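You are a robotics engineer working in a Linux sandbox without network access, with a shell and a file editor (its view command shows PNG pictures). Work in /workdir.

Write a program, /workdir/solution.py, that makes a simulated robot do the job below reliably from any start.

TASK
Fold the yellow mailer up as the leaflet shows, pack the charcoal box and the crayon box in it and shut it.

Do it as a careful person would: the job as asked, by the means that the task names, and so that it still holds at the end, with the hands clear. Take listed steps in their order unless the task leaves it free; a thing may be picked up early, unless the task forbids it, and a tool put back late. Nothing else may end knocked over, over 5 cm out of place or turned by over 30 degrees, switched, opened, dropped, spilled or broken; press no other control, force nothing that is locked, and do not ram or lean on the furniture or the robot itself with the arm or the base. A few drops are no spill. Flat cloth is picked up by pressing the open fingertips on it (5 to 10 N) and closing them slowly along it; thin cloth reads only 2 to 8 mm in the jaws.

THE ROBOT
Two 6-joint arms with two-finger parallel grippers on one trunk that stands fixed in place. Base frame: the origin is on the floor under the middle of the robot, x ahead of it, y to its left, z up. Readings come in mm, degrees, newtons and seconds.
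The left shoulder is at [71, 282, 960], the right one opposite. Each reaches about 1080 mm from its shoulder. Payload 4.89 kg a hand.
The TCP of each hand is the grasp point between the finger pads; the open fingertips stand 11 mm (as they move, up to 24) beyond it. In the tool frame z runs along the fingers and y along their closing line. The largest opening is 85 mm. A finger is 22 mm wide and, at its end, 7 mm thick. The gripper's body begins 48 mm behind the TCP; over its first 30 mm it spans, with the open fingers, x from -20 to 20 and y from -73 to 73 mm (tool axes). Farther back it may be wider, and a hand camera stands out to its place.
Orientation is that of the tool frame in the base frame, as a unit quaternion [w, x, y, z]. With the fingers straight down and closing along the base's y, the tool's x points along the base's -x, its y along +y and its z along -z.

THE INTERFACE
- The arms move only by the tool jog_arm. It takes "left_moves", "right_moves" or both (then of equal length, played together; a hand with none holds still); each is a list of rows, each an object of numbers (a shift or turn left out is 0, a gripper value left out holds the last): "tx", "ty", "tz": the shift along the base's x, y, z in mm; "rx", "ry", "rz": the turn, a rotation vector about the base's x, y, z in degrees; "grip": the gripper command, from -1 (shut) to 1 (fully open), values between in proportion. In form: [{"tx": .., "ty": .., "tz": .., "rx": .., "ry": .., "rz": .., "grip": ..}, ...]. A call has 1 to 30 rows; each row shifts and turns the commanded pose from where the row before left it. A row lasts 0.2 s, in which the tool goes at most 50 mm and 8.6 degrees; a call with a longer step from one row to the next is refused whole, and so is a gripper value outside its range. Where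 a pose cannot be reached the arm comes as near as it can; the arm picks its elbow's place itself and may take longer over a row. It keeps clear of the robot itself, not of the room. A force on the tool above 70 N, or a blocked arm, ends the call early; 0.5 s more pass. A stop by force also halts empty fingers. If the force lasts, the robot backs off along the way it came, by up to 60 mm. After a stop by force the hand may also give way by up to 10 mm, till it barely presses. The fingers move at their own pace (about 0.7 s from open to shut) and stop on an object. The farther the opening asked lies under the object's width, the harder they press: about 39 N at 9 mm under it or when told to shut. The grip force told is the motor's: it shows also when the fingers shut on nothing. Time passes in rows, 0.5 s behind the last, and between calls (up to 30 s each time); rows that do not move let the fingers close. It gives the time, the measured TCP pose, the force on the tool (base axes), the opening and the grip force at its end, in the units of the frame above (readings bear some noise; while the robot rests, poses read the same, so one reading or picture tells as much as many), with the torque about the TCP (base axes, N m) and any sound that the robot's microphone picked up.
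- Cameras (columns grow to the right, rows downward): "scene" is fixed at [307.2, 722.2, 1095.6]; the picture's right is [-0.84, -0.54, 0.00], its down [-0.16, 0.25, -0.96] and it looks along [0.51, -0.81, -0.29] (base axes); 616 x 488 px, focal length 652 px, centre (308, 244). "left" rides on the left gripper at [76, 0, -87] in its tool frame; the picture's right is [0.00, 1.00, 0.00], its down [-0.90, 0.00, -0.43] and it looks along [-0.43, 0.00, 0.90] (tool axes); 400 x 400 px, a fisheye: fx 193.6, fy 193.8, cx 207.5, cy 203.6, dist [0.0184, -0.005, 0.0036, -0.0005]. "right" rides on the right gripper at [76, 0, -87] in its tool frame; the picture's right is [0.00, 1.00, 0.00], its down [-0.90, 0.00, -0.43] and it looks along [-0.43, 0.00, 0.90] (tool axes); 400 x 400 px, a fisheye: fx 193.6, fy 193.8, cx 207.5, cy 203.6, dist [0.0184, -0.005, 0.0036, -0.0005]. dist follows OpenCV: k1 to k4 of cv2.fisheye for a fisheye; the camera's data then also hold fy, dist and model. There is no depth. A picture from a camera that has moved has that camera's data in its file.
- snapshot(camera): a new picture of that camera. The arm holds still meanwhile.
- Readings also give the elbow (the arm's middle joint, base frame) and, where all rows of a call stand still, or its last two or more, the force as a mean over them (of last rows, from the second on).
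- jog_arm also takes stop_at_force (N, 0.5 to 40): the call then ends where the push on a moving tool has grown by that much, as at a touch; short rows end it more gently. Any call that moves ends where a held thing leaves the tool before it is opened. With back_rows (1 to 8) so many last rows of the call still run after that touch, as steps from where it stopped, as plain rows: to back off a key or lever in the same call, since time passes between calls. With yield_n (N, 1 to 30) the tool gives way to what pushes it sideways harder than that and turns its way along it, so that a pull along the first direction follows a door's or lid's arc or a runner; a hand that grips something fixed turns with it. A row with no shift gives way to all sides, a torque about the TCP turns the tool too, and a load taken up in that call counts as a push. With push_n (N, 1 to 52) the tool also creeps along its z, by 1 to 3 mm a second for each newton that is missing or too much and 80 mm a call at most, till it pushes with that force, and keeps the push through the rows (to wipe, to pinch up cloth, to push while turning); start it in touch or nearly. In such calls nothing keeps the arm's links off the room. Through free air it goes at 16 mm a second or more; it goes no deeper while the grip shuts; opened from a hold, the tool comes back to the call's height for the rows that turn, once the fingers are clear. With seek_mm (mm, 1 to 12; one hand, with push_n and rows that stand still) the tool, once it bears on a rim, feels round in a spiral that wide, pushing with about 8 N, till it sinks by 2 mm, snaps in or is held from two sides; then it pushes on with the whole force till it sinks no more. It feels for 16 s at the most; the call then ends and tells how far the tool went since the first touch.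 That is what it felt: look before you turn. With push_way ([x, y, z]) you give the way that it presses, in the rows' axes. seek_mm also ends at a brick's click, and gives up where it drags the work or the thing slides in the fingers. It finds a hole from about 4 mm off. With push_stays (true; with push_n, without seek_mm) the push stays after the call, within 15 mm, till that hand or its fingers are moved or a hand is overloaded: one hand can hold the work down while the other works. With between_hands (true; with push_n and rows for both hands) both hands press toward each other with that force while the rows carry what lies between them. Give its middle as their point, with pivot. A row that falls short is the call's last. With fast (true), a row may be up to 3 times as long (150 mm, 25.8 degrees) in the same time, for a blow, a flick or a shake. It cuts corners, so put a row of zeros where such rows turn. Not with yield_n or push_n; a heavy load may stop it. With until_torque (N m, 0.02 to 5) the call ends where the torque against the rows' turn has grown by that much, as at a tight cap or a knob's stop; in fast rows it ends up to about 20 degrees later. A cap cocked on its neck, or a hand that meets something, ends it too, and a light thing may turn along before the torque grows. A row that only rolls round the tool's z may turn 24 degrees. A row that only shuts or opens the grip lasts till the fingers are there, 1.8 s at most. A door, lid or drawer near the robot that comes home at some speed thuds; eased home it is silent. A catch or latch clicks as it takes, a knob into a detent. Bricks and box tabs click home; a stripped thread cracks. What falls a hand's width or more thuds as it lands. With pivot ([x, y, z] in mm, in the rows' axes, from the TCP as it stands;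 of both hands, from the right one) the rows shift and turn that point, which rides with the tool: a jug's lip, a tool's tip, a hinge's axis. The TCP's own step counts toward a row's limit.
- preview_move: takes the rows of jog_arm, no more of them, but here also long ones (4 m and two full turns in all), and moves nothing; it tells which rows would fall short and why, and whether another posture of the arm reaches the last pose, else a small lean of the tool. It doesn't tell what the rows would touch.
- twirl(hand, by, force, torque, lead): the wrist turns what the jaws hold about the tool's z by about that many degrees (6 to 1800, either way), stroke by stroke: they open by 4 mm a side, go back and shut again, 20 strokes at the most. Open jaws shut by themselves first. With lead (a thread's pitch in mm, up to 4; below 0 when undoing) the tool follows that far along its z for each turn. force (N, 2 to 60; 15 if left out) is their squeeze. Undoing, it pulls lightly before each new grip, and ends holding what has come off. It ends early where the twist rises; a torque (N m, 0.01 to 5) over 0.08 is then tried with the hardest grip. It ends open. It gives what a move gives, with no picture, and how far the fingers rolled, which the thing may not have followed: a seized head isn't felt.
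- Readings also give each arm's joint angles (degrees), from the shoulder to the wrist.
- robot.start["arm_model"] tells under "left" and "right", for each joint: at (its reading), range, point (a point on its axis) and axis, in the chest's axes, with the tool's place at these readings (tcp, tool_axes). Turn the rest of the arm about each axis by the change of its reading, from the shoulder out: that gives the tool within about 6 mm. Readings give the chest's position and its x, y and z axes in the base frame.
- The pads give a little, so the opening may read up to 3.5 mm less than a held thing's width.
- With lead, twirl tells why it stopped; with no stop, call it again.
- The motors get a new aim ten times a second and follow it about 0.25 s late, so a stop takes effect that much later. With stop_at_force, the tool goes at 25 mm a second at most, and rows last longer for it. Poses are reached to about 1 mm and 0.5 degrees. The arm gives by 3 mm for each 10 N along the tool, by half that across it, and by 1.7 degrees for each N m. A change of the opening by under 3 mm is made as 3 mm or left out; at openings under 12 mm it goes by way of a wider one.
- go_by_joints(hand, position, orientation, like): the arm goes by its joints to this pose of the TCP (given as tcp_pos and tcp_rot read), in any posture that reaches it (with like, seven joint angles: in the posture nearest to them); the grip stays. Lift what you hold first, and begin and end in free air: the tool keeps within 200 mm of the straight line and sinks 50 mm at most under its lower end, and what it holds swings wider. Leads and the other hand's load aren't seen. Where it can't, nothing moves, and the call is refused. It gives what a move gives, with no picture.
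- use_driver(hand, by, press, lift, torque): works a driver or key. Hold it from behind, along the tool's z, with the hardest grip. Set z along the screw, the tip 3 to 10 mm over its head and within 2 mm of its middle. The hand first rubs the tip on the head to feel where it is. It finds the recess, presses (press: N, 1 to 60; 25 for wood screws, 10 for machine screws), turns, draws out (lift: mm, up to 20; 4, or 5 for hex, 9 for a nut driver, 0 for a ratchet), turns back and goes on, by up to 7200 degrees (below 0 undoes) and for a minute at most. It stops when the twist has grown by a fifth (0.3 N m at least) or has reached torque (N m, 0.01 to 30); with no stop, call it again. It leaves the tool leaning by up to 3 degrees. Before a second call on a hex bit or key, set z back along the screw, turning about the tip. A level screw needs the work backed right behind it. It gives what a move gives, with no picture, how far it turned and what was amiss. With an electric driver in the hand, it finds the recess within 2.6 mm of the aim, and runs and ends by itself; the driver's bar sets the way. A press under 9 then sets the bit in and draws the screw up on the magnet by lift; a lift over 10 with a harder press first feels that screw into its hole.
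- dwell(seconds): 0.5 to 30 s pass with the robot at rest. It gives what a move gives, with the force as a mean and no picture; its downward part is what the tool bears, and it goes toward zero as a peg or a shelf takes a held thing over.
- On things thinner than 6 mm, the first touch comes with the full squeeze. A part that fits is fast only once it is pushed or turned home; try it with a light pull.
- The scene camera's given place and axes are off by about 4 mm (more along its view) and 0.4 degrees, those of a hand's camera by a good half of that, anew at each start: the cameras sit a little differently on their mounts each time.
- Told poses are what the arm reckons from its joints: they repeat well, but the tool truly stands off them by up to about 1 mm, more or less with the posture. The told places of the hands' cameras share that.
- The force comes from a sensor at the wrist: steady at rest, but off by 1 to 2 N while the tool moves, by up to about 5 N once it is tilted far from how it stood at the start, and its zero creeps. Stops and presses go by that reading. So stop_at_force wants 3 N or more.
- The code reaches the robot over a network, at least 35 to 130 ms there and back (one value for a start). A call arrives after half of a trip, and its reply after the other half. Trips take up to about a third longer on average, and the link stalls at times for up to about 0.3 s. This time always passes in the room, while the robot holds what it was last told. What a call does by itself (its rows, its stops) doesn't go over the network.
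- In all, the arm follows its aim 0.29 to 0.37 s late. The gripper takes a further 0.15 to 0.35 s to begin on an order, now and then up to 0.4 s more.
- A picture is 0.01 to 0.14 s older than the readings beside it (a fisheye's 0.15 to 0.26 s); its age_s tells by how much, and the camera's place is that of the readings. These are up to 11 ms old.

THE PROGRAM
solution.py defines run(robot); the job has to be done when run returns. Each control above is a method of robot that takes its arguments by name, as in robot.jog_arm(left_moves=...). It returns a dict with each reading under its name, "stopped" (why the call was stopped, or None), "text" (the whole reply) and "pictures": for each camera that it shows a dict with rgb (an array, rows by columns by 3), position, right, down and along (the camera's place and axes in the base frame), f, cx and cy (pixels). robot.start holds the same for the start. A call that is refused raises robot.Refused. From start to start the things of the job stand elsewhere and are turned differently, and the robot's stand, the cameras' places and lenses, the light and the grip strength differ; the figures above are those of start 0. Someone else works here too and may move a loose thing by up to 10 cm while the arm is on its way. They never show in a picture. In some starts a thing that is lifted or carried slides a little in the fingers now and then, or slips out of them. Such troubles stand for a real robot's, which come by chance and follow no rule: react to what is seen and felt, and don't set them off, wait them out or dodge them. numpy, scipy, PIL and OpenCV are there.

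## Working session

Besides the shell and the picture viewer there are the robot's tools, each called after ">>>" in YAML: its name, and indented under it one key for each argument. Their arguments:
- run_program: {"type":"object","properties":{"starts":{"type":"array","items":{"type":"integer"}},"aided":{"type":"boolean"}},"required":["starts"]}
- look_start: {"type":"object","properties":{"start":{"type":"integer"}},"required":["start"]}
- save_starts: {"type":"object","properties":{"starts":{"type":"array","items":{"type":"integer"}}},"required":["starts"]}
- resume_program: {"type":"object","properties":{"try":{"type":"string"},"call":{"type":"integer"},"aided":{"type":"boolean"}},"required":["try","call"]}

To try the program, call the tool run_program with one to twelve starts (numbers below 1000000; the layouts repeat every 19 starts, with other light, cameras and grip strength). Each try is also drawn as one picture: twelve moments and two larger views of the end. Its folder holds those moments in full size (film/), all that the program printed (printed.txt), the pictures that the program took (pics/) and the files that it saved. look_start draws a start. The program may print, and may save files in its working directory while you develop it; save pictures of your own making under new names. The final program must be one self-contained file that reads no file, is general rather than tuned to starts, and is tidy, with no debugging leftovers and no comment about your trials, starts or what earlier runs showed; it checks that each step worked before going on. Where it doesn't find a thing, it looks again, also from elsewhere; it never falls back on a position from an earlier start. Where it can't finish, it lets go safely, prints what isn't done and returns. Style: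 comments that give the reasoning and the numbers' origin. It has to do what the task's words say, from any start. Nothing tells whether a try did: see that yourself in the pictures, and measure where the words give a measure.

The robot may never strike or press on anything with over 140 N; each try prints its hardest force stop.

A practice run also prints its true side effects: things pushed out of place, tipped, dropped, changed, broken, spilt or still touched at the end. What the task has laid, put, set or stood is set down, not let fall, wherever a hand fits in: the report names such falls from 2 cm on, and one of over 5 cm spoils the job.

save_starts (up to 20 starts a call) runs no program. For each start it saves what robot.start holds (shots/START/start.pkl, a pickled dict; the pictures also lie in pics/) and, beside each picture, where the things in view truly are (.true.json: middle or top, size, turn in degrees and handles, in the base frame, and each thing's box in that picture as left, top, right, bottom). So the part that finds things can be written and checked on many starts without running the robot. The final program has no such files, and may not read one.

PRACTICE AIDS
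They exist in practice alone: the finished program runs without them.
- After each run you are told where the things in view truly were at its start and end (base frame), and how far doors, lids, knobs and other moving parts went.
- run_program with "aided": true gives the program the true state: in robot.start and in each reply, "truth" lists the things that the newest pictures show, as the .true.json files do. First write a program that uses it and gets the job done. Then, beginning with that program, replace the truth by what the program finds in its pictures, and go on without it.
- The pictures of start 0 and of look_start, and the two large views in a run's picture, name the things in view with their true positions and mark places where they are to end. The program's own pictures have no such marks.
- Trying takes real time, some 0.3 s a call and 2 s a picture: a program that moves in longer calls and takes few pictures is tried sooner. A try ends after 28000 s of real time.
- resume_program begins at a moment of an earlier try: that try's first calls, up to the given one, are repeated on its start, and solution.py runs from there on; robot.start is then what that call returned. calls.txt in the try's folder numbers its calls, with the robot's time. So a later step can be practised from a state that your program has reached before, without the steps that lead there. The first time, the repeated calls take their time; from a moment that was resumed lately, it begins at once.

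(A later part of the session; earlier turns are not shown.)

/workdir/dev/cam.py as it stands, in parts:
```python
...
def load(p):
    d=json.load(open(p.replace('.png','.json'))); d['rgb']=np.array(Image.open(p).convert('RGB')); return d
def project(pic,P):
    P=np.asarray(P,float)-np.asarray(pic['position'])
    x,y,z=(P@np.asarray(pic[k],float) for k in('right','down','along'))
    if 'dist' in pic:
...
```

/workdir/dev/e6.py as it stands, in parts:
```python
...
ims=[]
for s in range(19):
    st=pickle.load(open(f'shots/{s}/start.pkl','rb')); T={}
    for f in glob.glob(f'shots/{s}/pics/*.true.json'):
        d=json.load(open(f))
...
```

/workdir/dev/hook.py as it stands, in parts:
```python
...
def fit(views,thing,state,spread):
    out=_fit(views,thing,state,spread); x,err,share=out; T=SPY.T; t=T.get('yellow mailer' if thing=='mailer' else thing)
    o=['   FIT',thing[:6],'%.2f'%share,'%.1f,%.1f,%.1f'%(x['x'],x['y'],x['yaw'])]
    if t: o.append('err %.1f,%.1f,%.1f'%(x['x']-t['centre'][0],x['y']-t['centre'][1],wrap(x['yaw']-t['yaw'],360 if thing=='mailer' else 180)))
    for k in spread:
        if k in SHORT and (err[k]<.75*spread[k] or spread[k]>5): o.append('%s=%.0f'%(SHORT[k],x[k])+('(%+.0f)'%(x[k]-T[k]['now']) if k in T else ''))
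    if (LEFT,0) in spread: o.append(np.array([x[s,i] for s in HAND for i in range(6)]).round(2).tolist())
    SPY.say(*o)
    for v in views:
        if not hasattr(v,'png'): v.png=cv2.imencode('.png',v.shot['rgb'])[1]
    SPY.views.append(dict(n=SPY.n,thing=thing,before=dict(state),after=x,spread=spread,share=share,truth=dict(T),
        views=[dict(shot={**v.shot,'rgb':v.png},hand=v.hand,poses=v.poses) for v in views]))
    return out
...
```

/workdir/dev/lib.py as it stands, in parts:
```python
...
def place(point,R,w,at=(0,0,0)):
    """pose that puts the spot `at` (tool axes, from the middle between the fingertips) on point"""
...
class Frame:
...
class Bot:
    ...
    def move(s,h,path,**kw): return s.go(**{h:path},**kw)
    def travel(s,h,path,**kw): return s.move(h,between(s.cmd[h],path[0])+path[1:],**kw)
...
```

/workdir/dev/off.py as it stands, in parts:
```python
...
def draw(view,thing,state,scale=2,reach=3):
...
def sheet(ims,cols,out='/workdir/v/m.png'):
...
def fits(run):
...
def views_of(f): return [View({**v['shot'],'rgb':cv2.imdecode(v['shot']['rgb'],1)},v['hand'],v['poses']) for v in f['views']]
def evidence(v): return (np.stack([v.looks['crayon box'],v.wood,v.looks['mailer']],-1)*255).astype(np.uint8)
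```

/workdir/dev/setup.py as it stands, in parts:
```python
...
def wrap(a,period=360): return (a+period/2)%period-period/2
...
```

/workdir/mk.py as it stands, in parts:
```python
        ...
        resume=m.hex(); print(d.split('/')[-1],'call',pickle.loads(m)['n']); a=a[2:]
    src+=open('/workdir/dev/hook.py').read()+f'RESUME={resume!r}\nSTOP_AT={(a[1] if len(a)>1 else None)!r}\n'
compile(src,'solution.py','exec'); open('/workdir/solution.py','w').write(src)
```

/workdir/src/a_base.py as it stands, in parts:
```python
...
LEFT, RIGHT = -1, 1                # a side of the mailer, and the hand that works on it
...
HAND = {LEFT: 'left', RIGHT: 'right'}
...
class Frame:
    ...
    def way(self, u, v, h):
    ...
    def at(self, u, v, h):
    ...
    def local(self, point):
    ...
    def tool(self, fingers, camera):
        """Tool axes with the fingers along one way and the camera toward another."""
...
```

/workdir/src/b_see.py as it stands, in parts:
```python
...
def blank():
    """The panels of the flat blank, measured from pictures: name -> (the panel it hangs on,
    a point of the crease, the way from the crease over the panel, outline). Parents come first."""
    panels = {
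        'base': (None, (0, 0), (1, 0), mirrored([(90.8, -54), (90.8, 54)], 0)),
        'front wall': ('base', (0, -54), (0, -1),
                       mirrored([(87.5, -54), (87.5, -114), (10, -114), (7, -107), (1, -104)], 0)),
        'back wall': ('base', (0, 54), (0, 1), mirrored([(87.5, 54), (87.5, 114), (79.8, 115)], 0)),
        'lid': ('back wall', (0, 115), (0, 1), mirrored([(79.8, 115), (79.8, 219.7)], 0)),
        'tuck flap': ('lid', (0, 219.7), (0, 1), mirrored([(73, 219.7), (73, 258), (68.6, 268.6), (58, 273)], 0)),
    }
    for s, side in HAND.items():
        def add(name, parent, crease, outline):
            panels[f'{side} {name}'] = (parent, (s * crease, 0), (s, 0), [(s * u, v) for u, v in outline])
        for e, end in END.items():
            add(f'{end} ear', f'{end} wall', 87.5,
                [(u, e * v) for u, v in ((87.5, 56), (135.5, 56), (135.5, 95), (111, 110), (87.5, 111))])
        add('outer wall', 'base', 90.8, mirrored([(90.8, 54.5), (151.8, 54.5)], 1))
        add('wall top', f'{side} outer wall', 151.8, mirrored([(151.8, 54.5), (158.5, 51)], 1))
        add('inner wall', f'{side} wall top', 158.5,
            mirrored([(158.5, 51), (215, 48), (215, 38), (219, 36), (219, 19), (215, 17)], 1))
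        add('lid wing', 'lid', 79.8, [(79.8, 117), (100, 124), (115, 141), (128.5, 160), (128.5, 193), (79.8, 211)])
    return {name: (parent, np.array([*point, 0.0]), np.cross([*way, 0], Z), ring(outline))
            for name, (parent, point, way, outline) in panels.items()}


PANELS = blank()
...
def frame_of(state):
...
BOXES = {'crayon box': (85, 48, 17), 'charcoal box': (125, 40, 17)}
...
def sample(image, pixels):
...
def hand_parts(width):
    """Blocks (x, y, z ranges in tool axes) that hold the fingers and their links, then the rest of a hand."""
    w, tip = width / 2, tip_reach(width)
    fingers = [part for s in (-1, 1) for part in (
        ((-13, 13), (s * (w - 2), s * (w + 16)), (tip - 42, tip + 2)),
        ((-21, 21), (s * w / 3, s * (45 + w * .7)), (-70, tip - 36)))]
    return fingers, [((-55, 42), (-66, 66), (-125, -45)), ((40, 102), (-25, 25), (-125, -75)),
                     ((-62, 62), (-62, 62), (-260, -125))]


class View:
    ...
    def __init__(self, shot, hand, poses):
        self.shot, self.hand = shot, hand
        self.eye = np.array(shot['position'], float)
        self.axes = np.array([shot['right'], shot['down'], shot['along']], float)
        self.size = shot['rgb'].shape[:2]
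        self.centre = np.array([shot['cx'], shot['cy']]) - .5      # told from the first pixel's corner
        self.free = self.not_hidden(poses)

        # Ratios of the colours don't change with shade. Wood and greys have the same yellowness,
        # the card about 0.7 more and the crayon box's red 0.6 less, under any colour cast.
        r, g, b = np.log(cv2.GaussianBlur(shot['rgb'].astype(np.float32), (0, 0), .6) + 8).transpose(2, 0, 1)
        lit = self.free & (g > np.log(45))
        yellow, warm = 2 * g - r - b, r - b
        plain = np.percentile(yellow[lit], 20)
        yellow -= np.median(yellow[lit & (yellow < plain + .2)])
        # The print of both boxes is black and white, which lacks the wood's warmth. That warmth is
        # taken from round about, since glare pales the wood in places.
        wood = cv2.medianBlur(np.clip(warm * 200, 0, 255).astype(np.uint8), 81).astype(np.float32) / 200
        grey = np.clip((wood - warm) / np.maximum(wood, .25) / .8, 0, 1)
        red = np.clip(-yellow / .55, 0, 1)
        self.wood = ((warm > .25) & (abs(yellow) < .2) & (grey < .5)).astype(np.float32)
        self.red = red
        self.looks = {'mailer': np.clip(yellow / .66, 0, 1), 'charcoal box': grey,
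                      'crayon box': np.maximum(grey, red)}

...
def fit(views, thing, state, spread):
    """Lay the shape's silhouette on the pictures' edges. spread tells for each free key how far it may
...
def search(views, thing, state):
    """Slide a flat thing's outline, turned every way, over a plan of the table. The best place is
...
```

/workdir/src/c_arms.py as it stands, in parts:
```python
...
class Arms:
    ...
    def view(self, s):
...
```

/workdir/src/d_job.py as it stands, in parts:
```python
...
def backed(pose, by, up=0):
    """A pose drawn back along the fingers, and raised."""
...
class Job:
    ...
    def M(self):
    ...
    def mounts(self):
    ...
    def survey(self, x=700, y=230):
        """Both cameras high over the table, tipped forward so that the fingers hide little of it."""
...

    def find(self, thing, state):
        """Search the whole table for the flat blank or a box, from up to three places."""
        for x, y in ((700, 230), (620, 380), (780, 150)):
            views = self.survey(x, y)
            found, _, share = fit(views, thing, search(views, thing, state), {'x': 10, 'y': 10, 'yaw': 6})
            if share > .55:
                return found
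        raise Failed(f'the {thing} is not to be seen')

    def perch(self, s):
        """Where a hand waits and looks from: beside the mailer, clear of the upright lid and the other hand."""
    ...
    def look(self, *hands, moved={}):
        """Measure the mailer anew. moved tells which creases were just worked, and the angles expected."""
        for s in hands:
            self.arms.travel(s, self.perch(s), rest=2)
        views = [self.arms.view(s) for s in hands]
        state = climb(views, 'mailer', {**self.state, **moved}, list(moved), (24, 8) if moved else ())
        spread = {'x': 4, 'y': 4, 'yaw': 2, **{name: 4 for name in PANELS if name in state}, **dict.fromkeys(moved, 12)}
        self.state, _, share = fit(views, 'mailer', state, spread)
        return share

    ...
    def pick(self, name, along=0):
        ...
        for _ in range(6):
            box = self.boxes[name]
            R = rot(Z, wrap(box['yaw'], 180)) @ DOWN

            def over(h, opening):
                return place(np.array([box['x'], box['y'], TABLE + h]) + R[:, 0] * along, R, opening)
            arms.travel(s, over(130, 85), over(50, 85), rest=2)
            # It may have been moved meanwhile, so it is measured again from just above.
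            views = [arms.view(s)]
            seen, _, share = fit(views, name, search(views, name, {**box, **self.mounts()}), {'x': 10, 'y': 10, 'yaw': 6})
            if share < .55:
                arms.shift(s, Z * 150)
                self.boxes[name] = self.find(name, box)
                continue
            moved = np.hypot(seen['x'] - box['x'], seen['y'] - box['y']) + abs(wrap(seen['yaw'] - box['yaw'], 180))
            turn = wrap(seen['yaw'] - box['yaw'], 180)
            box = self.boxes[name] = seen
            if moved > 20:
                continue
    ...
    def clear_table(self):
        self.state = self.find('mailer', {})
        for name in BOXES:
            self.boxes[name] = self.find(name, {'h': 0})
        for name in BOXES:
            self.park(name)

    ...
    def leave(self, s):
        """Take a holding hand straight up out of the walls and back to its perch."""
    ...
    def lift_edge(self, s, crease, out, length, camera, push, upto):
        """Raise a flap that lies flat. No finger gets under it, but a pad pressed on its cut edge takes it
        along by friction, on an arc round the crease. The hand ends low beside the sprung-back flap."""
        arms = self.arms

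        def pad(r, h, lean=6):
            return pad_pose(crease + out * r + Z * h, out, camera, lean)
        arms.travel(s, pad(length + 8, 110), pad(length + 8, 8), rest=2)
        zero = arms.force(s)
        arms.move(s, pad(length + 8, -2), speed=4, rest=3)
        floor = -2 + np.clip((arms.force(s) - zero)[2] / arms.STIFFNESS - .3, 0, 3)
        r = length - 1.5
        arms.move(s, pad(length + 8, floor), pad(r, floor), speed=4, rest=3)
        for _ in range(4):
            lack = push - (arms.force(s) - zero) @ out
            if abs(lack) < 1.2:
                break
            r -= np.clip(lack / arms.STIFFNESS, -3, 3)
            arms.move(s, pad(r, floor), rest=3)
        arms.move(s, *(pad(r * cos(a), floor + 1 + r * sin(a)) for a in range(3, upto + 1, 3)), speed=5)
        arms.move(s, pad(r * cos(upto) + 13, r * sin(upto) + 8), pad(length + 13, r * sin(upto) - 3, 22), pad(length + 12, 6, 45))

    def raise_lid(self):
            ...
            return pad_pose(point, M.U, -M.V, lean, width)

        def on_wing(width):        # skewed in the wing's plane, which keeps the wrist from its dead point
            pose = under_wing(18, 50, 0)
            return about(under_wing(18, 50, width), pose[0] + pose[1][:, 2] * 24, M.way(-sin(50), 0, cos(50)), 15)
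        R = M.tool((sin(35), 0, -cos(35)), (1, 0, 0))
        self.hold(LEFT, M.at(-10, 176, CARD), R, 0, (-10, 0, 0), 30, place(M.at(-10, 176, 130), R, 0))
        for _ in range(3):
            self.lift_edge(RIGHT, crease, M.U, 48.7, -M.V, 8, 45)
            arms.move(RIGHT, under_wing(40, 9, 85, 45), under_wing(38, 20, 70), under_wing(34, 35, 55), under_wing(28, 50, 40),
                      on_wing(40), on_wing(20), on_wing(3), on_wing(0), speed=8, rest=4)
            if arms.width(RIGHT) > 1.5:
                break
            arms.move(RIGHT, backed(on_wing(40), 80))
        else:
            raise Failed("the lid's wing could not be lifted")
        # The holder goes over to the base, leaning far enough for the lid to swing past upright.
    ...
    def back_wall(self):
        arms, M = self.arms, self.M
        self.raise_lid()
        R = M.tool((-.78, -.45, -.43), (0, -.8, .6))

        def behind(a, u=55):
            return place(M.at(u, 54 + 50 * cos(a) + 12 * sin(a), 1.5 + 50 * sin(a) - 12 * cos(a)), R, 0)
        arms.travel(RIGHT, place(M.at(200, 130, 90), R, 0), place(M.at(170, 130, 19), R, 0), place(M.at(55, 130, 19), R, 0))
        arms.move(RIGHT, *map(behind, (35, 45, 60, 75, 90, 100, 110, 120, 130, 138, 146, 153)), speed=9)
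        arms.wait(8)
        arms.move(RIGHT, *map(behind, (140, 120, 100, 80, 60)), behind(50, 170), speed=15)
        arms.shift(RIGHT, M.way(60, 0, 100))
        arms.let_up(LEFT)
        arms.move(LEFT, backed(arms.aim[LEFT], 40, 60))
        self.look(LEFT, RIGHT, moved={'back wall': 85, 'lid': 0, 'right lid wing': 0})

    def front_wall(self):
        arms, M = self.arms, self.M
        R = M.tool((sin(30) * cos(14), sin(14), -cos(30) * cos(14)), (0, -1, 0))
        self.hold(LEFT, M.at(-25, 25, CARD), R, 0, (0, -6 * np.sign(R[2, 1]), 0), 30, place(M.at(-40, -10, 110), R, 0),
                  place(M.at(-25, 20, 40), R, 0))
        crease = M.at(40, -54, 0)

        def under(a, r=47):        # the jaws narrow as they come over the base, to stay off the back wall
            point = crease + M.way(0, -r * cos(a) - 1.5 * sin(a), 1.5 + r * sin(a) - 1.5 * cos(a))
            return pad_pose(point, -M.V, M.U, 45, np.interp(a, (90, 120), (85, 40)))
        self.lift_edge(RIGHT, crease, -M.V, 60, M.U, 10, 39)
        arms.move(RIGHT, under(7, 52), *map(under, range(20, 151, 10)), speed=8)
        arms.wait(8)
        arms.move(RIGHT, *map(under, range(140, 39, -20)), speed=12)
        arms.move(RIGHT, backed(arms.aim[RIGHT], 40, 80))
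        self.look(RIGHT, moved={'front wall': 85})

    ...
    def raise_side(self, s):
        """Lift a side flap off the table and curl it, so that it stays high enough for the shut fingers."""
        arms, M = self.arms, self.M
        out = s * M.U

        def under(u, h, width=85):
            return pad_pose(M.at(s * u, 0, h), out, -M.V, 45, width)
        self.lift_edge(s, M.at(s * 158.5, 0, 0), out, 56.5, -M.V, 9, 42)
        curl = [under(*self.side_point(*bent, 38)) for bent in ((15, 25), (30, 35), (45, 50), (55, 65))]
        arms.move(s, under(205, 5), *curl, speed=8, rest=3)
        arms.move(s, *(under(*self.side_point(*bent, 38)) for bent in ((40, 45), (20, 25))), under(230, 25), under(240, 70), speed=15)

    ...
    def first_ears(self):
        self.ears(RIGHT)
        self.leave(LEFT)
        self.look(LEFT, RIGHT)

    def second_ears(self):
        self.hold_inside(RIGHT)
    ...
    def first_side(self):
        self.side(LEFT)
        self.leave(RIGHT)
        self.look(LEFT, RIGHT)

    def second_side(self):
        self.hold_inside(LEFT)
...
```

View /workdir/v/m.png

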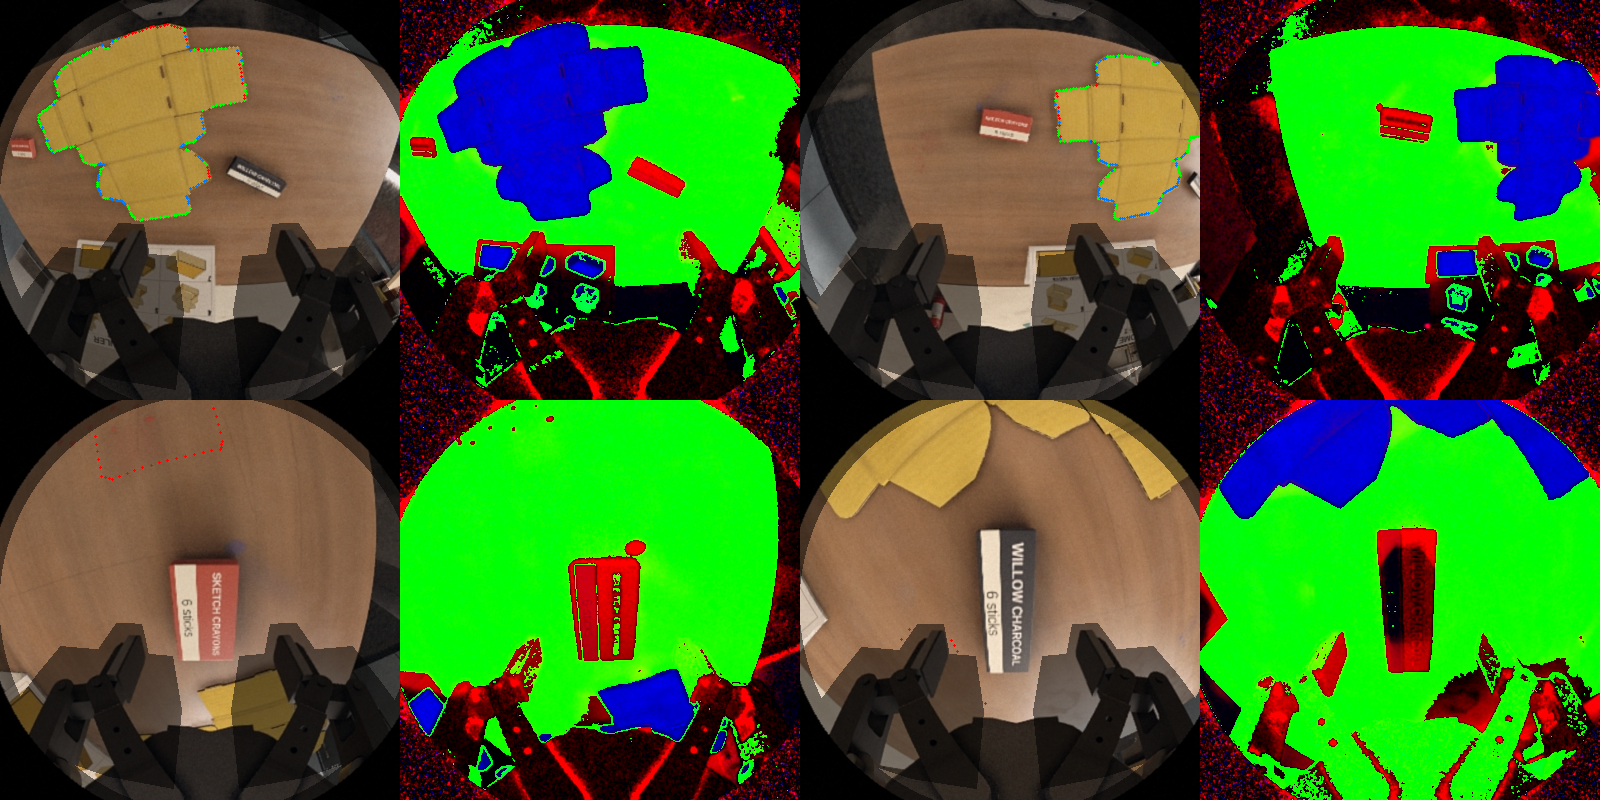

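```bash
cd /workdir && python3 - <<'EOF'
s=open('src/b_see.py').read()
a=s.index("        wood = cv2.medianBlur("); b=s.index("        red = np.clip(")
s=s[:a]+"""        bare = lit & (abs(yellow) < .2)
        usual = np.percentile(warm[bare], 75)
        bare = (bare & (warm > usual / 2)).astype(np.float32)
        wood = (cv2.blur(warm * bare, (81, 81)) + .02 * usual) / (cv2.blur(bare, (81, 81)) + .02)
        grey = np.clip((1 - warm / np.maximum(wood, .2)) / .8, 0, 1)
"""+s[b:]
s=s.replace("((warm > .25) & (abs(yellow) < .2) & (grey < .5))","((abs(yellow) < .2) & (grey < .5))")
open('src/b_see.py','w').write(s)
s=open('src/d_job.py').read()
s=s.replace("""    def find(self, thing, state):
        \"\"\"Search the whole table for the flat blank or a box, from up to three places.\"\"\"
        for x, y in ((700, 230), (620, 380), (780, 150)):
            views = self.survey(x, y)
            found, _, share = fit(views, thing, search(views, thing, state), {'x': 10, 'y': 10, 'yaw': 6})
            if share > .55:
                return found
""","""    def find(self, thing, state, views=None):
        \"\"\"Search the whole table for the flat blank or a box, from up to three places.\"\"\"
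        for x, y in ((700, 230), (620, 380), (780, 150)):
            found, share = locate(views or self.survey(x, y), thing, {**state, **self.mounts()})
            if share > .55:
                return found
            views = None
""")
s=s.replace("""            views = [arms.view(s)]
            seen, _, share = fit(views, name, search(views, name, {**box, **self.mounts()}), {'x': 10, 'y': 10, 'yaw': 6})
""","""            seen, share = locate([arms.view(s)], name, {**box, **self.mounts()})
""")
s=s.replace("""        self.state = self.find('mailer', {})
        for name in BOXES:
            self.boxes[name] = self.find(name, {'h': 0})
""","""        views = self.survey()
        self.state = self.find('mailer', {}, views)
        for name in BOXES:
            self.boxes[name] = self.find(name, {'h': 0}, views)
""")
open('src/d_job.py','w').write(s)
open('src/b_see.py','a').write('''

def locate(views, thing, state):
    """A flat thing's place on the table, and the share of its silhouette that fits there."""
    state, _, share = fit(views, thing, search(views, thing, state), {'x': 10, 'y': 10, 'yaw': 6})
    return state, share
''')
s=open('dev/hook.py').read()
s=s.replace("after=x,","after=dict(x),")
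open('dev/hook.py','w').write(s)
EOF
cat > dev/e8.py <<'EOF'
exec(open('/workdir/dev/off.py').read())
F=fits(27); ims=[]
for i in(1,2,3,4):
    f=F[i]; V=views_of(f); x,sh=locate(V,f['thing'],{'h':0}); t=f['truth'][f['thing']]
    print(f['thing'],round(sh,2),np.array([x['x'],x['y'],wrap(x['yaw']-t['yaw'],180)])-[*t['centre'][:2],0])
    if i>1: ims+=[draw(V[0],f['thing'],x,1),evidence(V[0])]
sheet(ims,6)
EOF
python3 dev/e8.py; python3 dev/e6.py | awk '{print}' | cut -c1-90 | sed -n '1,19p' | awk -F'|' '{print $1 "|" $2}' | cut -c1-56 | paste - - ; python3 dev/e8.py >/dev/null; ./mk.py dev first_ears
```

```text
crayon box 0.8 [-2.1  2.8 -0.4]
charcoal box 0.82 [-0.5  4.9 -0.2]
crayon box 0.92 [-1.4  1.6  0.2]
charcoal box 0.96 [-1.8  0.7  0.2]
0  -1.6  -2.6  -0.2 s0.96 |   0.2  -1.4  -0.3 s0.84 	1   1.1   3.4  -0.1 s0.86 |   0.4   4.2  -0.3 s0.62 
2   0.6   0.4  -0.5 s0.75 | 197.0 -91.5   5.8 s0.67 	3  -0.6  -3.2   0.4 s0.93 |   1.1  -0.7   0.1 s0.82 
4   0.2   0.2   0.4 s0.96 |   1.9  -2.0   1.1 s0.46 	5  -0.3   2.6   0.5 s0.85 |   4.9   4.5  -0.8 s0.72 
6   2.9  -2.3   0.8 s0.95 |   0.8   1.3   1.6 s0.51 	7  -2.4  -2.0   0.2 s0.96 |  -2.1  -3.1  -0.0 s0.81 
8   0.6  -0.9  -0.8 s0.88 |   2.7  -1.9  -0.1 s0.57 	9  -0.1  -2.2  -0.2 s0.95 |   0.1  -1.1   0.1 s0.52 
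10  -0.6   0.5  -0.4 s0.98 |  -0.6  -1.2   0.0 s0.88 	11   1.2  -2.5   0.2 s0.77 |   2.9   2.5  -0.0 s0.90 
12   3.0  -3.0  -0.3 s0.91 |   1.9  -5.2  -0.5 s0.64 	13  -1.4  -2.1  -0.1 s0.99 |  -2.4  -1.9   0.7 s0.67 
14  -3.5  -4.3  -0.2 s0.78 | -113.0 -921.4 -21.2 s0.30 	15   0.0  -2.7  -0.6 s0.91 | -386.1 176.0 -28.3 s0.59 
16  -0.1   1.7   0.4 s0.81 |  -1.7   2.1  -0.5 s0.62 	17   0.6  -0.2  -0.4 s0.97 |   0.8  -2.0  -0.2 s0.64 
18  -0.2   2.8  -0.1 s0.96 |  -1.2  -1.5  -0.3 s0.70 	
```

>>> run_program:
  starts: [1]
  aided: true

```text
start 1: the program ran to its end; ended at 256 s after 109 calls; force stops 0; side effects: kit box is still touched; picture: runs/028_start1/film.png
truly, at the start (base frame, mm): yellow mailer middle [630.0, 72.0, 741.0], turned -80.0 degrees; charcoal box middle [792.0, 329.0, 748.0], turned 64.0 degrees; yellow mailer inside top [634.0, 73.0, 743.0], turned -80.0 degrees; crayon box middle [685.0, -235.0, 748.0], turned 79.0 degrees; yellow mailer right inner wall middle [662.0, -114.0, 741.0], turned to 0.0 degrees (shut 90.0, open 0.0); yellow mailer right wall top middle [657.0, -81.0, 741.0], turned to 0.0 degrees (shut 90.0, open 0.0); yellow mailer right outer wall middle [651.0, -48.0, 741.0], turned to -0.0 degrees (shut 90.0, open 0.0); yellow mailer right front ear middle [567.0, -52.0, 741.0], turned to -0.0 degrees (shut 90.0, open 0.0); yellow mailer right back ear middle [731.0, -24.0, 741.0], turned to 0.0 degrees (shut 90.0, open 0.0); yellow mailer left inner wall middle [599.0, 258.0, 741.0], turned to 0.0 degrees (shut 90.0, open 0.0); yellow mailer right lid wing middle [813.0, 0.0, 741.0], turned to 0.0 degrees (shut 90.0, open 0.0); yellow mailer left wall top middle [604.0, 225.0, 741.0], turned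 to 0.0 degrees (shut 90.0, open 0.0); yellow mailer front wall middle [548.0, 58.0, 741.0], turned to 0.0 degrees (shut 90.0, open 0.0); yellow mailer back wall middle [714.0, 86.0, 741.0], turned to -0.0 degrees (shut 90.0, open 0.0); yellow mailer left outer wall middle [610.0, 192.0, 741.0], turned to -0.0 degrees (shut 90.0, open 0.0); yellow mailer left front ear middle [530.0, 167.0, 741.0], turned to -0.0 degrees (shut 90.0, open 0.0)
truly, at the end (base frame, mm): yellow mailer middle [649.0, 4.0, 741.0], turned -89.0 degrees; charcoal box middle [691.0, 387.0, 748.0], turned -1.0 degrees; yellow mailer inside top [653.0, 4.0, 743.0], turned -89.0 degrees; crayon box middle [688.0, -379.0, 748.0], turned 0.0 degrees; yellow mailer back wall middle [707.0, 5.0, 772.0], turned to 80.8 degrees (shut 90.0, open 0.0); yellow mailer front wall middle [591.0, 2.0, 771.0], turned to 82.7 degrees (shut 90.0, open 0.0); yellow mailer left back ear middle [705.0, 117.0, 770.0], turned to -0.8 degrees (shut 90.0, open 0.0); yellow mailer left outer wall middle [645.0, 125.0, 742.0], turned to 0.0 degrees (shut 90.0, open 0.0); yellow mailer lid middle [719.0, 6.0, 854.0], turned to 1.3 degrees (shut 90.0, open 0.0); yellow mailer left front ear middle [588.0, 114.0, 770.0], turned to -0.9 degrees (shut 90.0, open 0.0); yellow mailer right lid wing middle [721.0, -96.0, 854.0], turned to 3.7 degrees (shut 90.0, open 0.0); yellow mailer left lid wing middle [717.0, 108.0, 854.0], turned to 0.1 degrees (shut 90.0, open 0.0); yellow mailer left wall top middle [644.0, 159.0, 742.0], turned to -0.1 degrees (shut 90.0, open 0.0); yellow mailer right front ear middle [593.0, -109.0, 770.0], turned to -0.9 degrees (shut 90.0, open 0.0); yellow mailer right inner wall middle [653.0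, -185.0, 742.0], turned to 0.1 degrees (shut 90.0, open 0.0); yellow mailer right wall top middle [653.0, -151.0, 742.0], turned to -0.1 degrees (shut 90.0, open 0.0)
truly, parts that move: yellow mailer right inner wall turns from 90 (shut) to 0 (open) degrees: 0 at the start, 0 to 0.1 on the way, 0.1 at the end; yellow mailer right wall top turns from 90 (shut) to 0 (open) degrees: 0 at the start, -0.1 to 0 on the way, -0.1 at the end; yellow mailer right outer wall turns from 90 (shut) to 0 (open) degrees: -0 at the start, -0 to 0.1 on the way, 0 at the end; yellow mailer right front ear turns from 90 (shut) to 0 (open) degrees: -0 at the start, -10.7 to -0 on the way, -0.9 at the end; yellow mailer right back ear turns from 90 (shut) to 0 (open) degrees: 0 at the start, -10.6 to 0 on the way, -0.8 at the end; yellow mailer left inner wall turns from 90 (shut) to 0 (open) degrees: 0 at the start, 0 to 0.1 on the way, 0.1 at the end; yellow mailer right lid wing turns from 90 (shut) to 0 (open) degrees: 0 at the start, -19.2 to 50.5 on the way, 3.7 at the end; yellow mailer left wall top turns from 90 (shut) to 0 (open) degrees: 0 at the start, -0.1 to 0 on the way, -0.1 at the end
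calls 109 real 293s first_ears
```

```bash
cd /workdir && sed -n '/===== square/,$p' runs/028_start1/log.txt | cut -c1-190 | grep -v 'snap $' | grep -vE '^[0-9]+ [a-z_]+ [LR]+ $'
```

```text
===== square_up 35
   FIT mailer 0.92 631.0,74.9,280.0 err 1.0,2.9,-0.0
40 drag LR w0.0/17N w0.0/16N 
41 drag LR w0.0/12N w0.0/12N l0,-3,12 r1,-2,8 
42 drag LR w0.0/12N w0.0/12N l-5,-3,13 r-2,1,8 @=645,6,-89
43 drag LR w0.0/17N w0.0/16N @=645,5,-89
   FIT mailer 0.94 646.0,8.2,271.0 err 1.0,3.2,0.0
   FIT mailer 0.81 646.0,5.0,270.8 err 1.0,0.0,-0.2 [-1.86, 1.0, 3.56, 0.09, -0.33, 0.21, -1.13, -1.2, 3.34, 0.1, -0.0, -0.16]
===== back_wall 63
64 hold L w0.0/18N 
65 hold L w0.0/12N l1,-8,30 
66 lift_edge R l1,-7,30 
67 lift_edge R l1,-7,30 r1,-1,5 
68 lift_edge R l1,-7,30 r9,-1,3 
69 lift_edge R l1,-6,30 r7,-1,5 Rw=43
70 lift_edge R l1,-7,30 Rw=17
71 raise_lid R w3.3/4N l1,-6,30 r0,4,3 @=646,5,-89 Rw=49
72 raise_lid L w0.0/18N r0,0,5 Rw=48
73 raise_lid L w0.0/18N r1,0,5 
74 hold L r0,0,5 
75 hold L l-4,0,31 r0,3,4 
76 raise_lid R w3.3/5N l-3,0,31 r-1,4,-1 @=646,4,-89 B=84 F=1 Rw=50 lid=4
77 raise_lid R w3.3/5N l-3,0,31 r4,4,-1 B=85 Rw=-19
78 raise_lid R w3.3/4N l-4,0,31 r-1,5,0 Rw=0
79 raise_lid R l-3,0,31 r0,4,2 B=79 Rw=4
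80 raise_lid R l-4,0,31 r0,3,1 B=40
81 back_wall R w0.0/18N l-3,0,31 
82 back_wall R w0.0/17N l-3,0,31 r2,3,1 lid=0
83 back_wall R w0.0/17N l-3,-1,31 r1,14,8 B=140 Rbe=-10 lid=-4
84 back_wall dwel l-3,-1,31 r1,13,9 @=645,4,-89 Rbe=-11
85 back_wall R w0.0/17N l-3,-1,31 r2,3,2 B=81 Lbe=-1 Rbe=-1 lid=1
86 back_wall R w0.0/17N l-4,-1,31 
88 back_wall L r2,3,1 
89 look L r2,3,1 
   FIT mailer 0.92 646.3,4.2,270.7 err 1.3,0.2,-0.3 B=80(-2) lid=3(+2) Rw=5(+2)
===== front_wall 92
93 hold L w0.0/18N 
94 hold L w0.0/18N l-1,-5,30 @=646,4,-89
95 lift_edge R l-1,-5,30 
96 lift_edge R l-1,-4,30 r0,0,6 
97 lift_edge R l-1,-5,29 r0,-7,4 
98 lift_edge R l-1,-3,29 r0,-7,2 
99 lift_edge R l-2,-1,29 r2,-9,2 @=647,4,-89
100 lift_edge R l-2,-1,29 r2,-8,2 
101 lift_edge R l-2,-1,29 r3,-10,2 
102 lift_edge R l-1,1,28 r2,-10,2 @=648,4,-89 F=36
103 lift_edge R l-2,1,28 r-3,1,0 F=12
104 front_wall R w42.5/3N l-1,2,29 r-3,-8,6 F=139 Lfe=-8 Rfe=-8
105 front_wall dwel l-1,2,28 r-2,-6,5 @=649,4,-89 F=140 Lfe=-11 Rfe=-11
106 front_wall R l-2,1,29 r-3,1,0 F=83 Lfe=-1 Rfe=-1
107 front_wall R l-1,1,29 r-3,1,0 
108 look R l-1,1,29 
   FIT mailer 0.93 649.4,3.7,271.4 err 0.4,-0.3,0.4 F=178(+95) B=79(-2) lid=4(+3)
===== first_ears 109
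```

```bash
cd /workdir && cat > dev/e9.py <<'EOF'
exec(open('/workdir/dev/off.py').read())
F=fits(28); f=[f for f in F if (LEFT,0) in f['spread']][0]; V=views_of(f); x=f['after']; M=frame_of(x)
s=3.4; uu,vv=np.meshgrid(np.arange(-230,230,1/s),np.arange(285,-125,-1/s))
P=M.origin+uu[...,None]*M.U+vv[...,None]*M.V+Z*3
acc=0;W=0
for v in V:
    q=v.project(P,x); w=sample(v.free.astype(np.float32),q)*(200/np.linalg.norm(P-v.eye,axis=2))**6+1e-9
    im=cv2.remap(v.shot['rgb'],*q.astype(np.float32).transpose(2,0,1),cv2.INTER_CUBIC).astype(float); im*=190/np.percentile(im[...,0][w>np.median(w)],80)
    acc=acc+im*w[...,None]; W=W+w
im=np.clip(acc/W[...,None],0,255).astype(np.uint8)
for _,_,_,o in PANELS.values():
    for p in o: cv2.circle(im,(int(round((p[0]+230)*s)),int(round((285-p[1])*s))),1,(0,0,255),-1)
Image.fromarray(im).save('v/m.png')
EOF
python3 dev/e9.py
```

```text
(no output)
```

View /workdir/v/m.png

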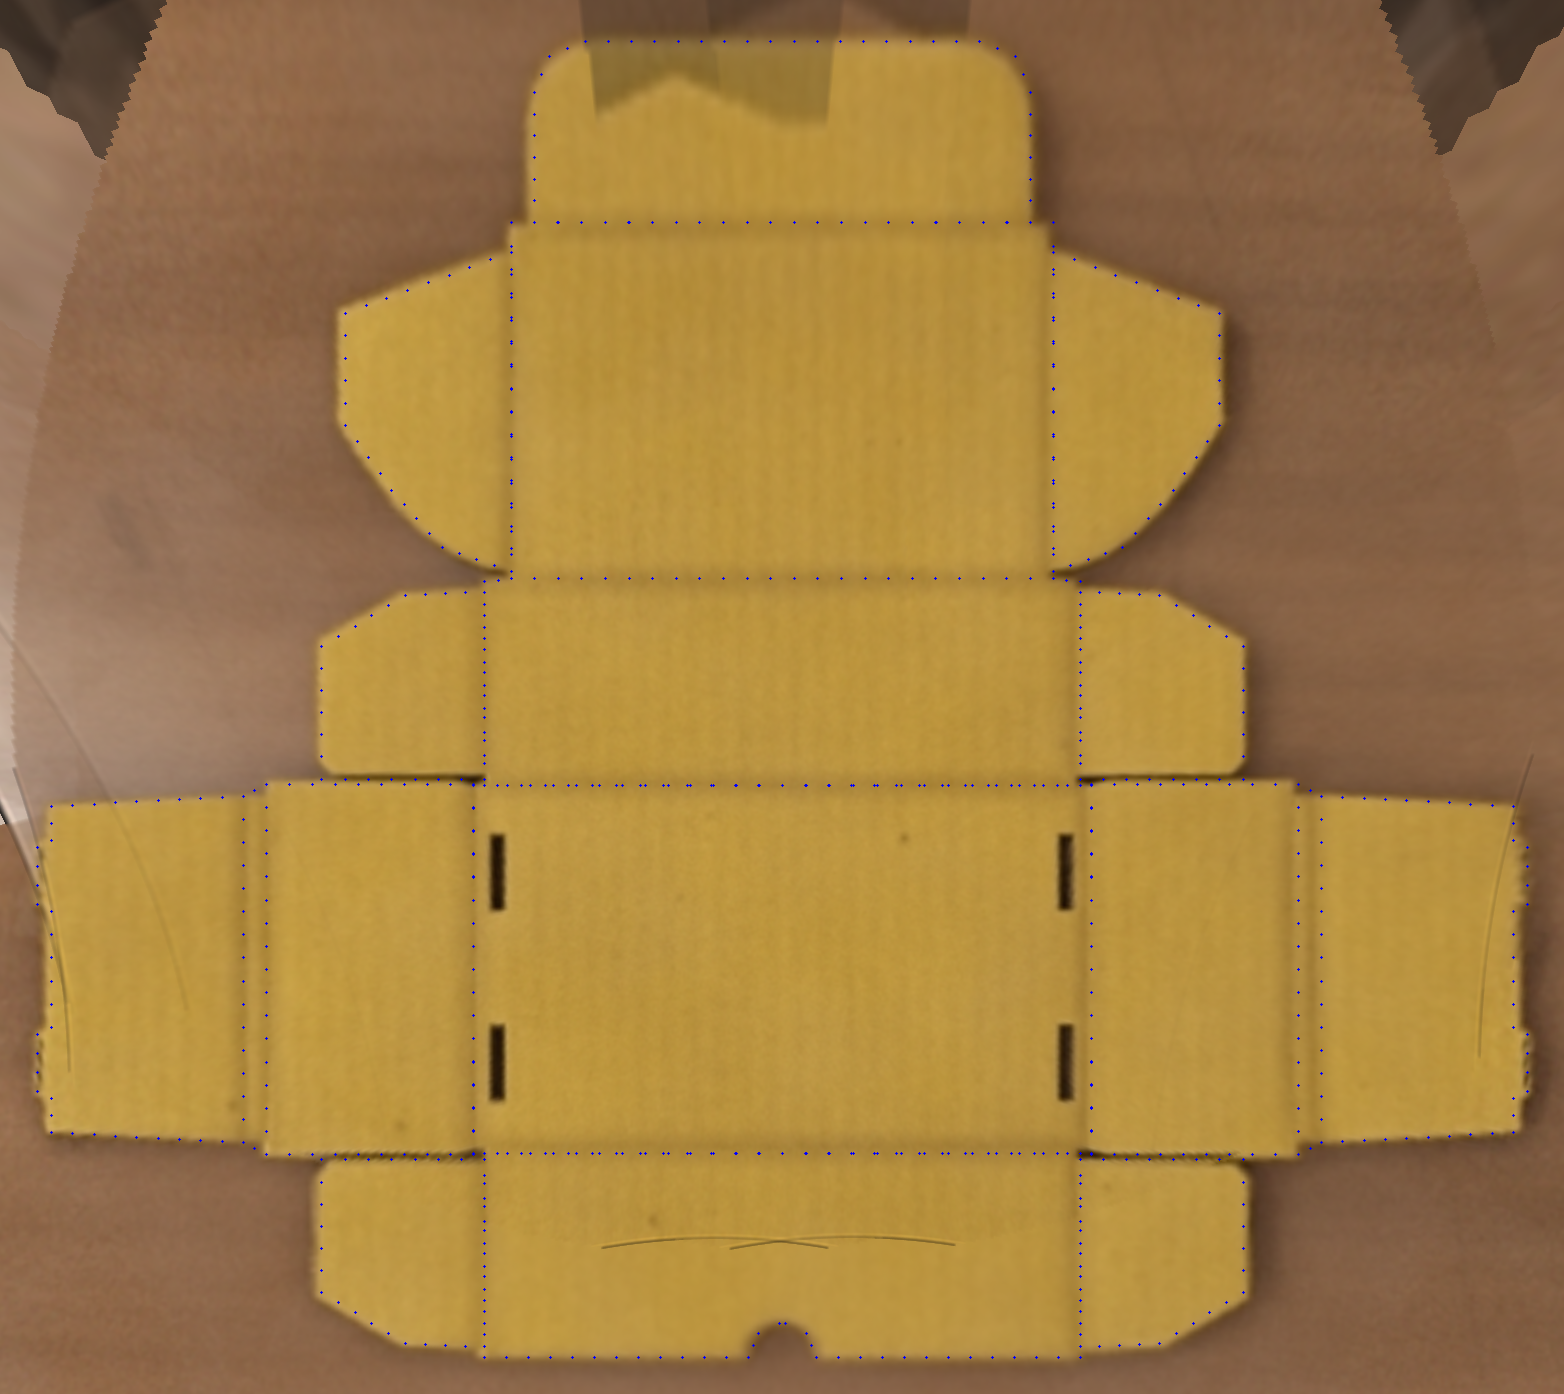

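```bash
cd /workdir && python3 - <<'EOF'
exec(open('/workdir/dev/off.py').read())
A={}
for s in range(19):
    T={}
    for f in glob.glob(f'shots/{s}/pics/*.true.json'):
        d=json.load(open(f))
        for t in (d if isinstance(d,list) else d.get('things',d)): T[t['name']]=t
    m=T['yellow mailer']; P={n:np.array(t['centre']) for n,t in T.items() if 'mailer ' in n and 'centre' in t}
    F=Frame(*m['centre'][:2],m['yaw'])
    for n,p in P.items():
        q=F.local(p); k=n.replace('yellow mailer ','').replace('left ','').replace('right ','').replace('front ear','ear').replace('back ear','ear')
        A.setdefault(k,[]).append([abs(q[0]),abs(q[1]),*T[n].get('size',[0,0,0])])
for k,v in A.items(): print(k,np.round(np.mean(v,0),2))
print(T['yellow mailer lid'])
EOF
```

```text
tuck flap [  1.8 246.8   0.    0.    0. ]
lid wing [102.2 167.7   0.    0.    0. ]
inner wall [188.6   1.1   0.    0.    0. ]
lid [  1.2 167.6   0.    0.    0. ]
wall top [155.4   0.9   0.    0.    0. ]
ear [111.4  83.    0.    0.    0. ]
outer wall [121.6   0.7   0.    0.    0. ]
back wall [ 0.8 84.8  0.   0.   0. ]
front wall [ 0.6 83.9  0.   0.   0. ]Traceback (most recent call last):
  File "<stdin>", line 14, in <module>
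KeyError: 'yellow mailer lid'
```

```bash
cd /workdir && python3 - <<'EOF'
s=open('src/b_see.py').read()
s=s.replace("""    return fingers, [((-55, 42), (-66, 66), (-125, -45)), ((40, 102), (-25, 25), (-125, -75)),
                     ((-62, 62), (-62, 62), (-260, -125))]""","""    return fingers + [((-30, 30), (-40, 40), (-75, -46))], [
        ((-55, 42), (-66, 66), (-125, -45)), ((40, 102), (-25, 25), (-125, -75)), ((-62, 62), (-62, 62), (-260, -125))]""")
s=s.replace("that hold the fingers and their links, then the rest of a hand","that hold what a hand's own camera sees of it, and the rest")
open('src/b_see.py','w').write(s)
EOF
cat > dev/e9.py <<'EOF'
exec(open('/workdir/dev/off.py').read())
F=fits(sys.argv[1]); f=[f for f in F if (LEFT,0) in f['spread']][0]; V=views_of(f)
x,err,share=fit(V,'mailer',f['before'],f['spread']); print(share,np.array([x[s,i] for s in HAND for i in range(6)]).round(2).tolist()); M=frame_of(x)
t=np.arange(-7,7.01,.1)
def prof(v,img,a,b,n):
    L=np.linspace(a,b,12); P=np.array([M.at(*p,3) for p in L])[:,None]+t[:,None]*M.way(*n,0)
    q=v.project(P,x); ok=sample(v.free.astype(np.float32),q).min(1)>.99
    if ok.sum()<6: return None,0
    return cv2.remap(img,*q.astype(np.float32).transpose(2,0,1),cv2.INTER_CUBIC)[ok].mean(0),(np.linalg.norm(q[:,-1]-q[:,0],axis=1).mean()/14)
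def meas(name,a,b,n,kind,mirror=True):
    out=[]
    for s in((-1,1) if mirror else (1,)):
        o=[];w=[]
        for v in V:
            img=v.looks['mailer'] if kind=='e' else v.shot['rgb'][...,1].astype(np.float32)
            p,res=prof(v,img,(s*a[0],a[1]),(s*b[0],b[1]),(s*n[0],n[1]))
            if p is None or res<.5: continue
            if kind=='e':
                k=np.flatnonzero((p[:-1]>.5)&(p[1:]<=.5))
                if len(k): o.append(t[k[0]]); w.append(res**2)
            else: p=p-np.linspace(p[20],p[-21],len(p)); o.append(t[30+p[30:-30].argmin()]); w.append(res**2)
        if o: out.append((np.average(o,weights=w),np.std(o),len(o)))
    print('%-16s %5.1f '%(name,np.mean([o[0] for o in out])),' '.join('%.1f~%.1f(%d)'%o for o in out))
for a in [('crease 90.8',(90.8,-12),(90.8,12),(1,0),'c'),('crease 151.8',(151.8,-40),(151.8,40),(1,0),'c'),('crease 87.5',(87.5,-100),(87.5,-65),(1,0),'c'),('crease 79.8',(79.8,130),(79.8,200),(1,0),'c'),
 ('crease -54',(-60,-54),(60,-54),(0,1),'c',0),('crease 54',(-60,54),(60,54),(0,1),'c',0),('crease 115',(-60,115),(60,115),(0,1),'c',0),('crease 219.7',(-60,219.7),(60,219.7),(0,1),'c',0),
 ('inner end 215',(215,-12),(215,12),(1,0),'e'),('tab 219',(219,22),(219,33),(1,0),'e'),('inner side 49.5',(175,50.1),(205,48.5),(0,1),'e'),('inner side -',(175,-50.1),(205,-48.5),(0,-1),'e'),
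 ('outer 54.5',(140,54.5),(148,54.5),(0,1),'e'),('outer -54.5',(140,-54.5),(148,-54.5),(0,-1),'e'),('f ear 135.5',(135.5,-90),(135.5,-62),(1,0),'e'),('b ear 135.5',(135.5,62),(135.5,90),(1,0),'e'),
 ('F 114',(20,-114),(80,-114),(0,-1),'e'),('f ear top',(92,-110.8),(107,-110.2),(0,-1),'e'),('f ear chamfer',(116,-107),(130.6,-98),(.52,-.85),'e'),('b ear chamfer',(116,107),(130.6,98),(.52,.85),'e'),
 ('wing 128.5',(128.5,165),(128.5,188),(1,0),'e'),('wing front',(90,207.2),(120,196.1),(.35,.94),'e'),('wing arc1',(103,127.4),(112,137.6),(.75,-.66),'e'),('wing arc2',(118,145.2),(126,156.5),(.81,-.58),'e'),('tuck 73',(73,226),(73,252),(1,0),'e'),('tuck 273',(10,273),(50,273),(0,1),'e')]: meas(*a)
EOF
python3 dev/e9.py 28
```

```text
0.8265560165975103 [-1.92, 1.11, 3.52, 0.11, -0.33, 0.23, -1.14, -1.13, 3.25, 0.11, -0.0, -0.15]
crease 90.8       -0.8  0.5~0.7(6) -2.1~0.8(6)
crease 151.8      -0.6  0.5~0.6(5) -1.7~2.3(5)
crease 87.5       -0.3  0.9~1.3(4) -1.4~0.5(3)
crease 79.8       -0.8  0.9~0.8(5) -2.5~0.7(4)
crease -54         1.3  1.3~0.6(8)
crease 54          0.4  0.4~0.6(8)
crease 115        -0.2  -0.2~0.3(6)
crease 219.7      -0.9  -0.9~0.1(4)
inner end 215      2.0  1.6~0.0(1) 2.5~0.0(1)
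tab 219           -0.2  -0.4~0.0(1) -0.0~0.0(1)
inner side 49.5    0.1  0.0~0.0(3) 0.2~0.2(3)
inner side -       0.1  -0.1~0.3(2) 0.3~0.0(2)
outer 54.5         0.2  -0.0~1.4(5) 0.4~0.5(4)
outer -54.5        0.7  0.1~0.8(3) 1.3~0.4(3)
f ear 135.5        1.6  1.2~0.6(3) 2.0~0.7(3)
b ear 135.5        0.9  0.5~0.8(4) 1.3~0.2(3)
F 114             -0.1  -0.2~0.5(6) 0.0~0.5(6)
f ear top          0.5  0.6~0.7(5) 0.4~0.5(5)
f ear chamfer      1.4  0.8~0.3(3) 2.0~0.2(3)
b ear chamfer      0.9  1.0~0.9(5) 0.8~0.6(5)
wing 128.5         1.7  1.9~0.2(2) 1.5~0.2(2)
wing front         1.1  1.6~0.6(3) 0.7~0.5(3)
wing arc1          0.9  0.9~0.3(4) 0.9~0.6(4)
wing arc2          1.5  1.4~0.3(3) 1.5~0.4(3)
tuck 73            1.1  1.4~0.6(3) 0.7~0.6(3)
tuck 273           nan  
numpy/_core/fromnumeric.py:3860: RuntimeWarning: Mean of empty slice.
  return _methods._mean(a, axis=axis, dtype=dtype,
numpy/_core/_methods.py:144: RuntimeWarning: invalid value encountered in scalar divide
  ret = ret.dtype.type(ret / rcount)
```

```bash
cd /workdir && python3 - <<'EOF'
s=open('src/b_see.py').read()
for a,b in [("[(87.5, -54), (87.5, -114), (10, -114), (7, -107), (1, -104)]","[(87.5, -54), (87.5, -114.6), (10, -114.6), (7, -107.5), (1, -104.6)]"),
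("[(73, 219.7), (73, 258), (68.6, 268.6), (58, 273)]","[(74.6, 219.7), (74.6, 257), (69.5, 269.7), (57, 275)]"),
("((87.5, 56), (135.5, 56), (135.5, 95), (111, 110), (87.5, 111))","((87.5, 57), (137.7, 57), (137.7, 96.3), (112.5, 111.3), (87.5, 112))"),
("[(90.8, 54.5), (151.8, 54.5)]","[(90.8, 55.3), (151.8, 55.3)]"),
("[(151.8, 54.5), (158.5, 51)]","[(151.8, 53), (158.5, 51.5)]"),
("[(158.5, 51), (215, 48), (215, 38), (219, 36), (219, 19), (215, 17)]","[(158.5, 51.5), (218.5, 48.3), (218.5, 38), (221, 36), (221, 19), (218.5, 17)]"),
("""        add('lid wing', 'lid', 79.8, [(79.8, 117), (100, 124), (115, 141), (128.5, 160), (128.5, 193), (79.8, 211)])""",
"""        add('lid wing', 'lid', 79.8,
            [(79.8, 117.5), (101.5, 124.8), (116.8, 141), (131.1, 160.5), (131.1, 195), (79.8, 213.3)])""")]:
    assert a in s,a; s=s.replace(a,b)
open('src/b_see.py','w').write(s)
s=open('src/d_job.py').read()
for a,b in [("r = length - 1.5","r = length - 3.2"),("M.U, 48.7,","M.U, 51.3,"),("-M.V, 60, M.U","-M.V, 60.6, M.U"),("out, 56.5,","out, 60,"),
("pad(length + 8, 110), pad(length + 8, 8)","pad(length + 6, 110), pad(length + 6, 8)"),("pad(length + 8, -2)","pad(length + 6, -2)"),("pad(length + 8, floor)","pad(length + 6, floor)"),
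("""        for s in hands:
            self.arms.travel(s, self.perch(s), rest=2)
        views = [self.arms.view(s) for s in hands]
""","""        views = []
        for s in hands:            # from the side for the front and back, from the front for the sides
            for pose in (place(self.M.at(s * 235, -5, 125), self.M.tool((-s * .4, .08, -.9), (-s, -.15, 0)), 85), self.perch(s)):
                self.arms.travel(s, pose, rest=2)
                views.append(self.arms.view(s))
"""),
("self.look(LEFT, RIGHT, moved={'back wall'","self.look(RIGHT, moved={'back wall'"),
("""        self.leave(LEFT)
        self.look(LEFT, RIGHT)

    def second_ears""","""        self.leave(LEFT)
        self.look(LEFT)

    def second_ears"""),
("""        self.leave(RIGHT)
        self.look(LEFT, RIGHT)

""","""        self.leave(RIGHT)
        self.look(RIGHT)

"""),
("""        arms.move(LEFT, backed(arms.aim[LEFT], 40, 60))
""","""        arms.move(LEFT, backed(arms.aim[LEFT], 40, 60))
        arms.travel(LEFT, self.perch(LEFT))
"""),
]:
    assert a in s,a; s=s.replace(a,b)
open('src/d_job.py','w').write(s)
EOF
python3 dev/e9.py 28 2>/dev/null | cut -c1-24 | paste - - - - ;python3 dev/e9.py 28 2>/dev/null | head -1; ./mk.py resume 28 square_up
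```

```text
0.8794871794871795 [-0.9	crease 90.8        0.2  	crease 151.8       0.4  	crease 87.5        0.1  
crease 79.8       -0.1  	crease -54         0.4  	crease 54          0.6  	crease 115         0.6  
crease 219.7       0.5  	inner end 215      3.4  	tab 219            1.2  	inner side 49.5    0.5  
inner side -       0.5  	outer 54.5         0.7  	outer -54.5        1.4  	f ear 135.5        2.4  
b ear 135.5        2.1  	F 114              0.9  	f ear top          1.5  	f ear chamfer      2.4  
b ear chamfer      2.2  	wing 128.5         3.4  	wing front         3.1  	wing arc1          0.9  
wing arc2          2.0  	tuck 73            2.1  	tuck 273           nan  	
0.8794871794871795 [-0.98, 1.07, 1.22, 0.09, -0.4, 0.11, -1.85, -1.35, 0.85, 0.01, 0.04, -0.04]
028_start1 call 35
```

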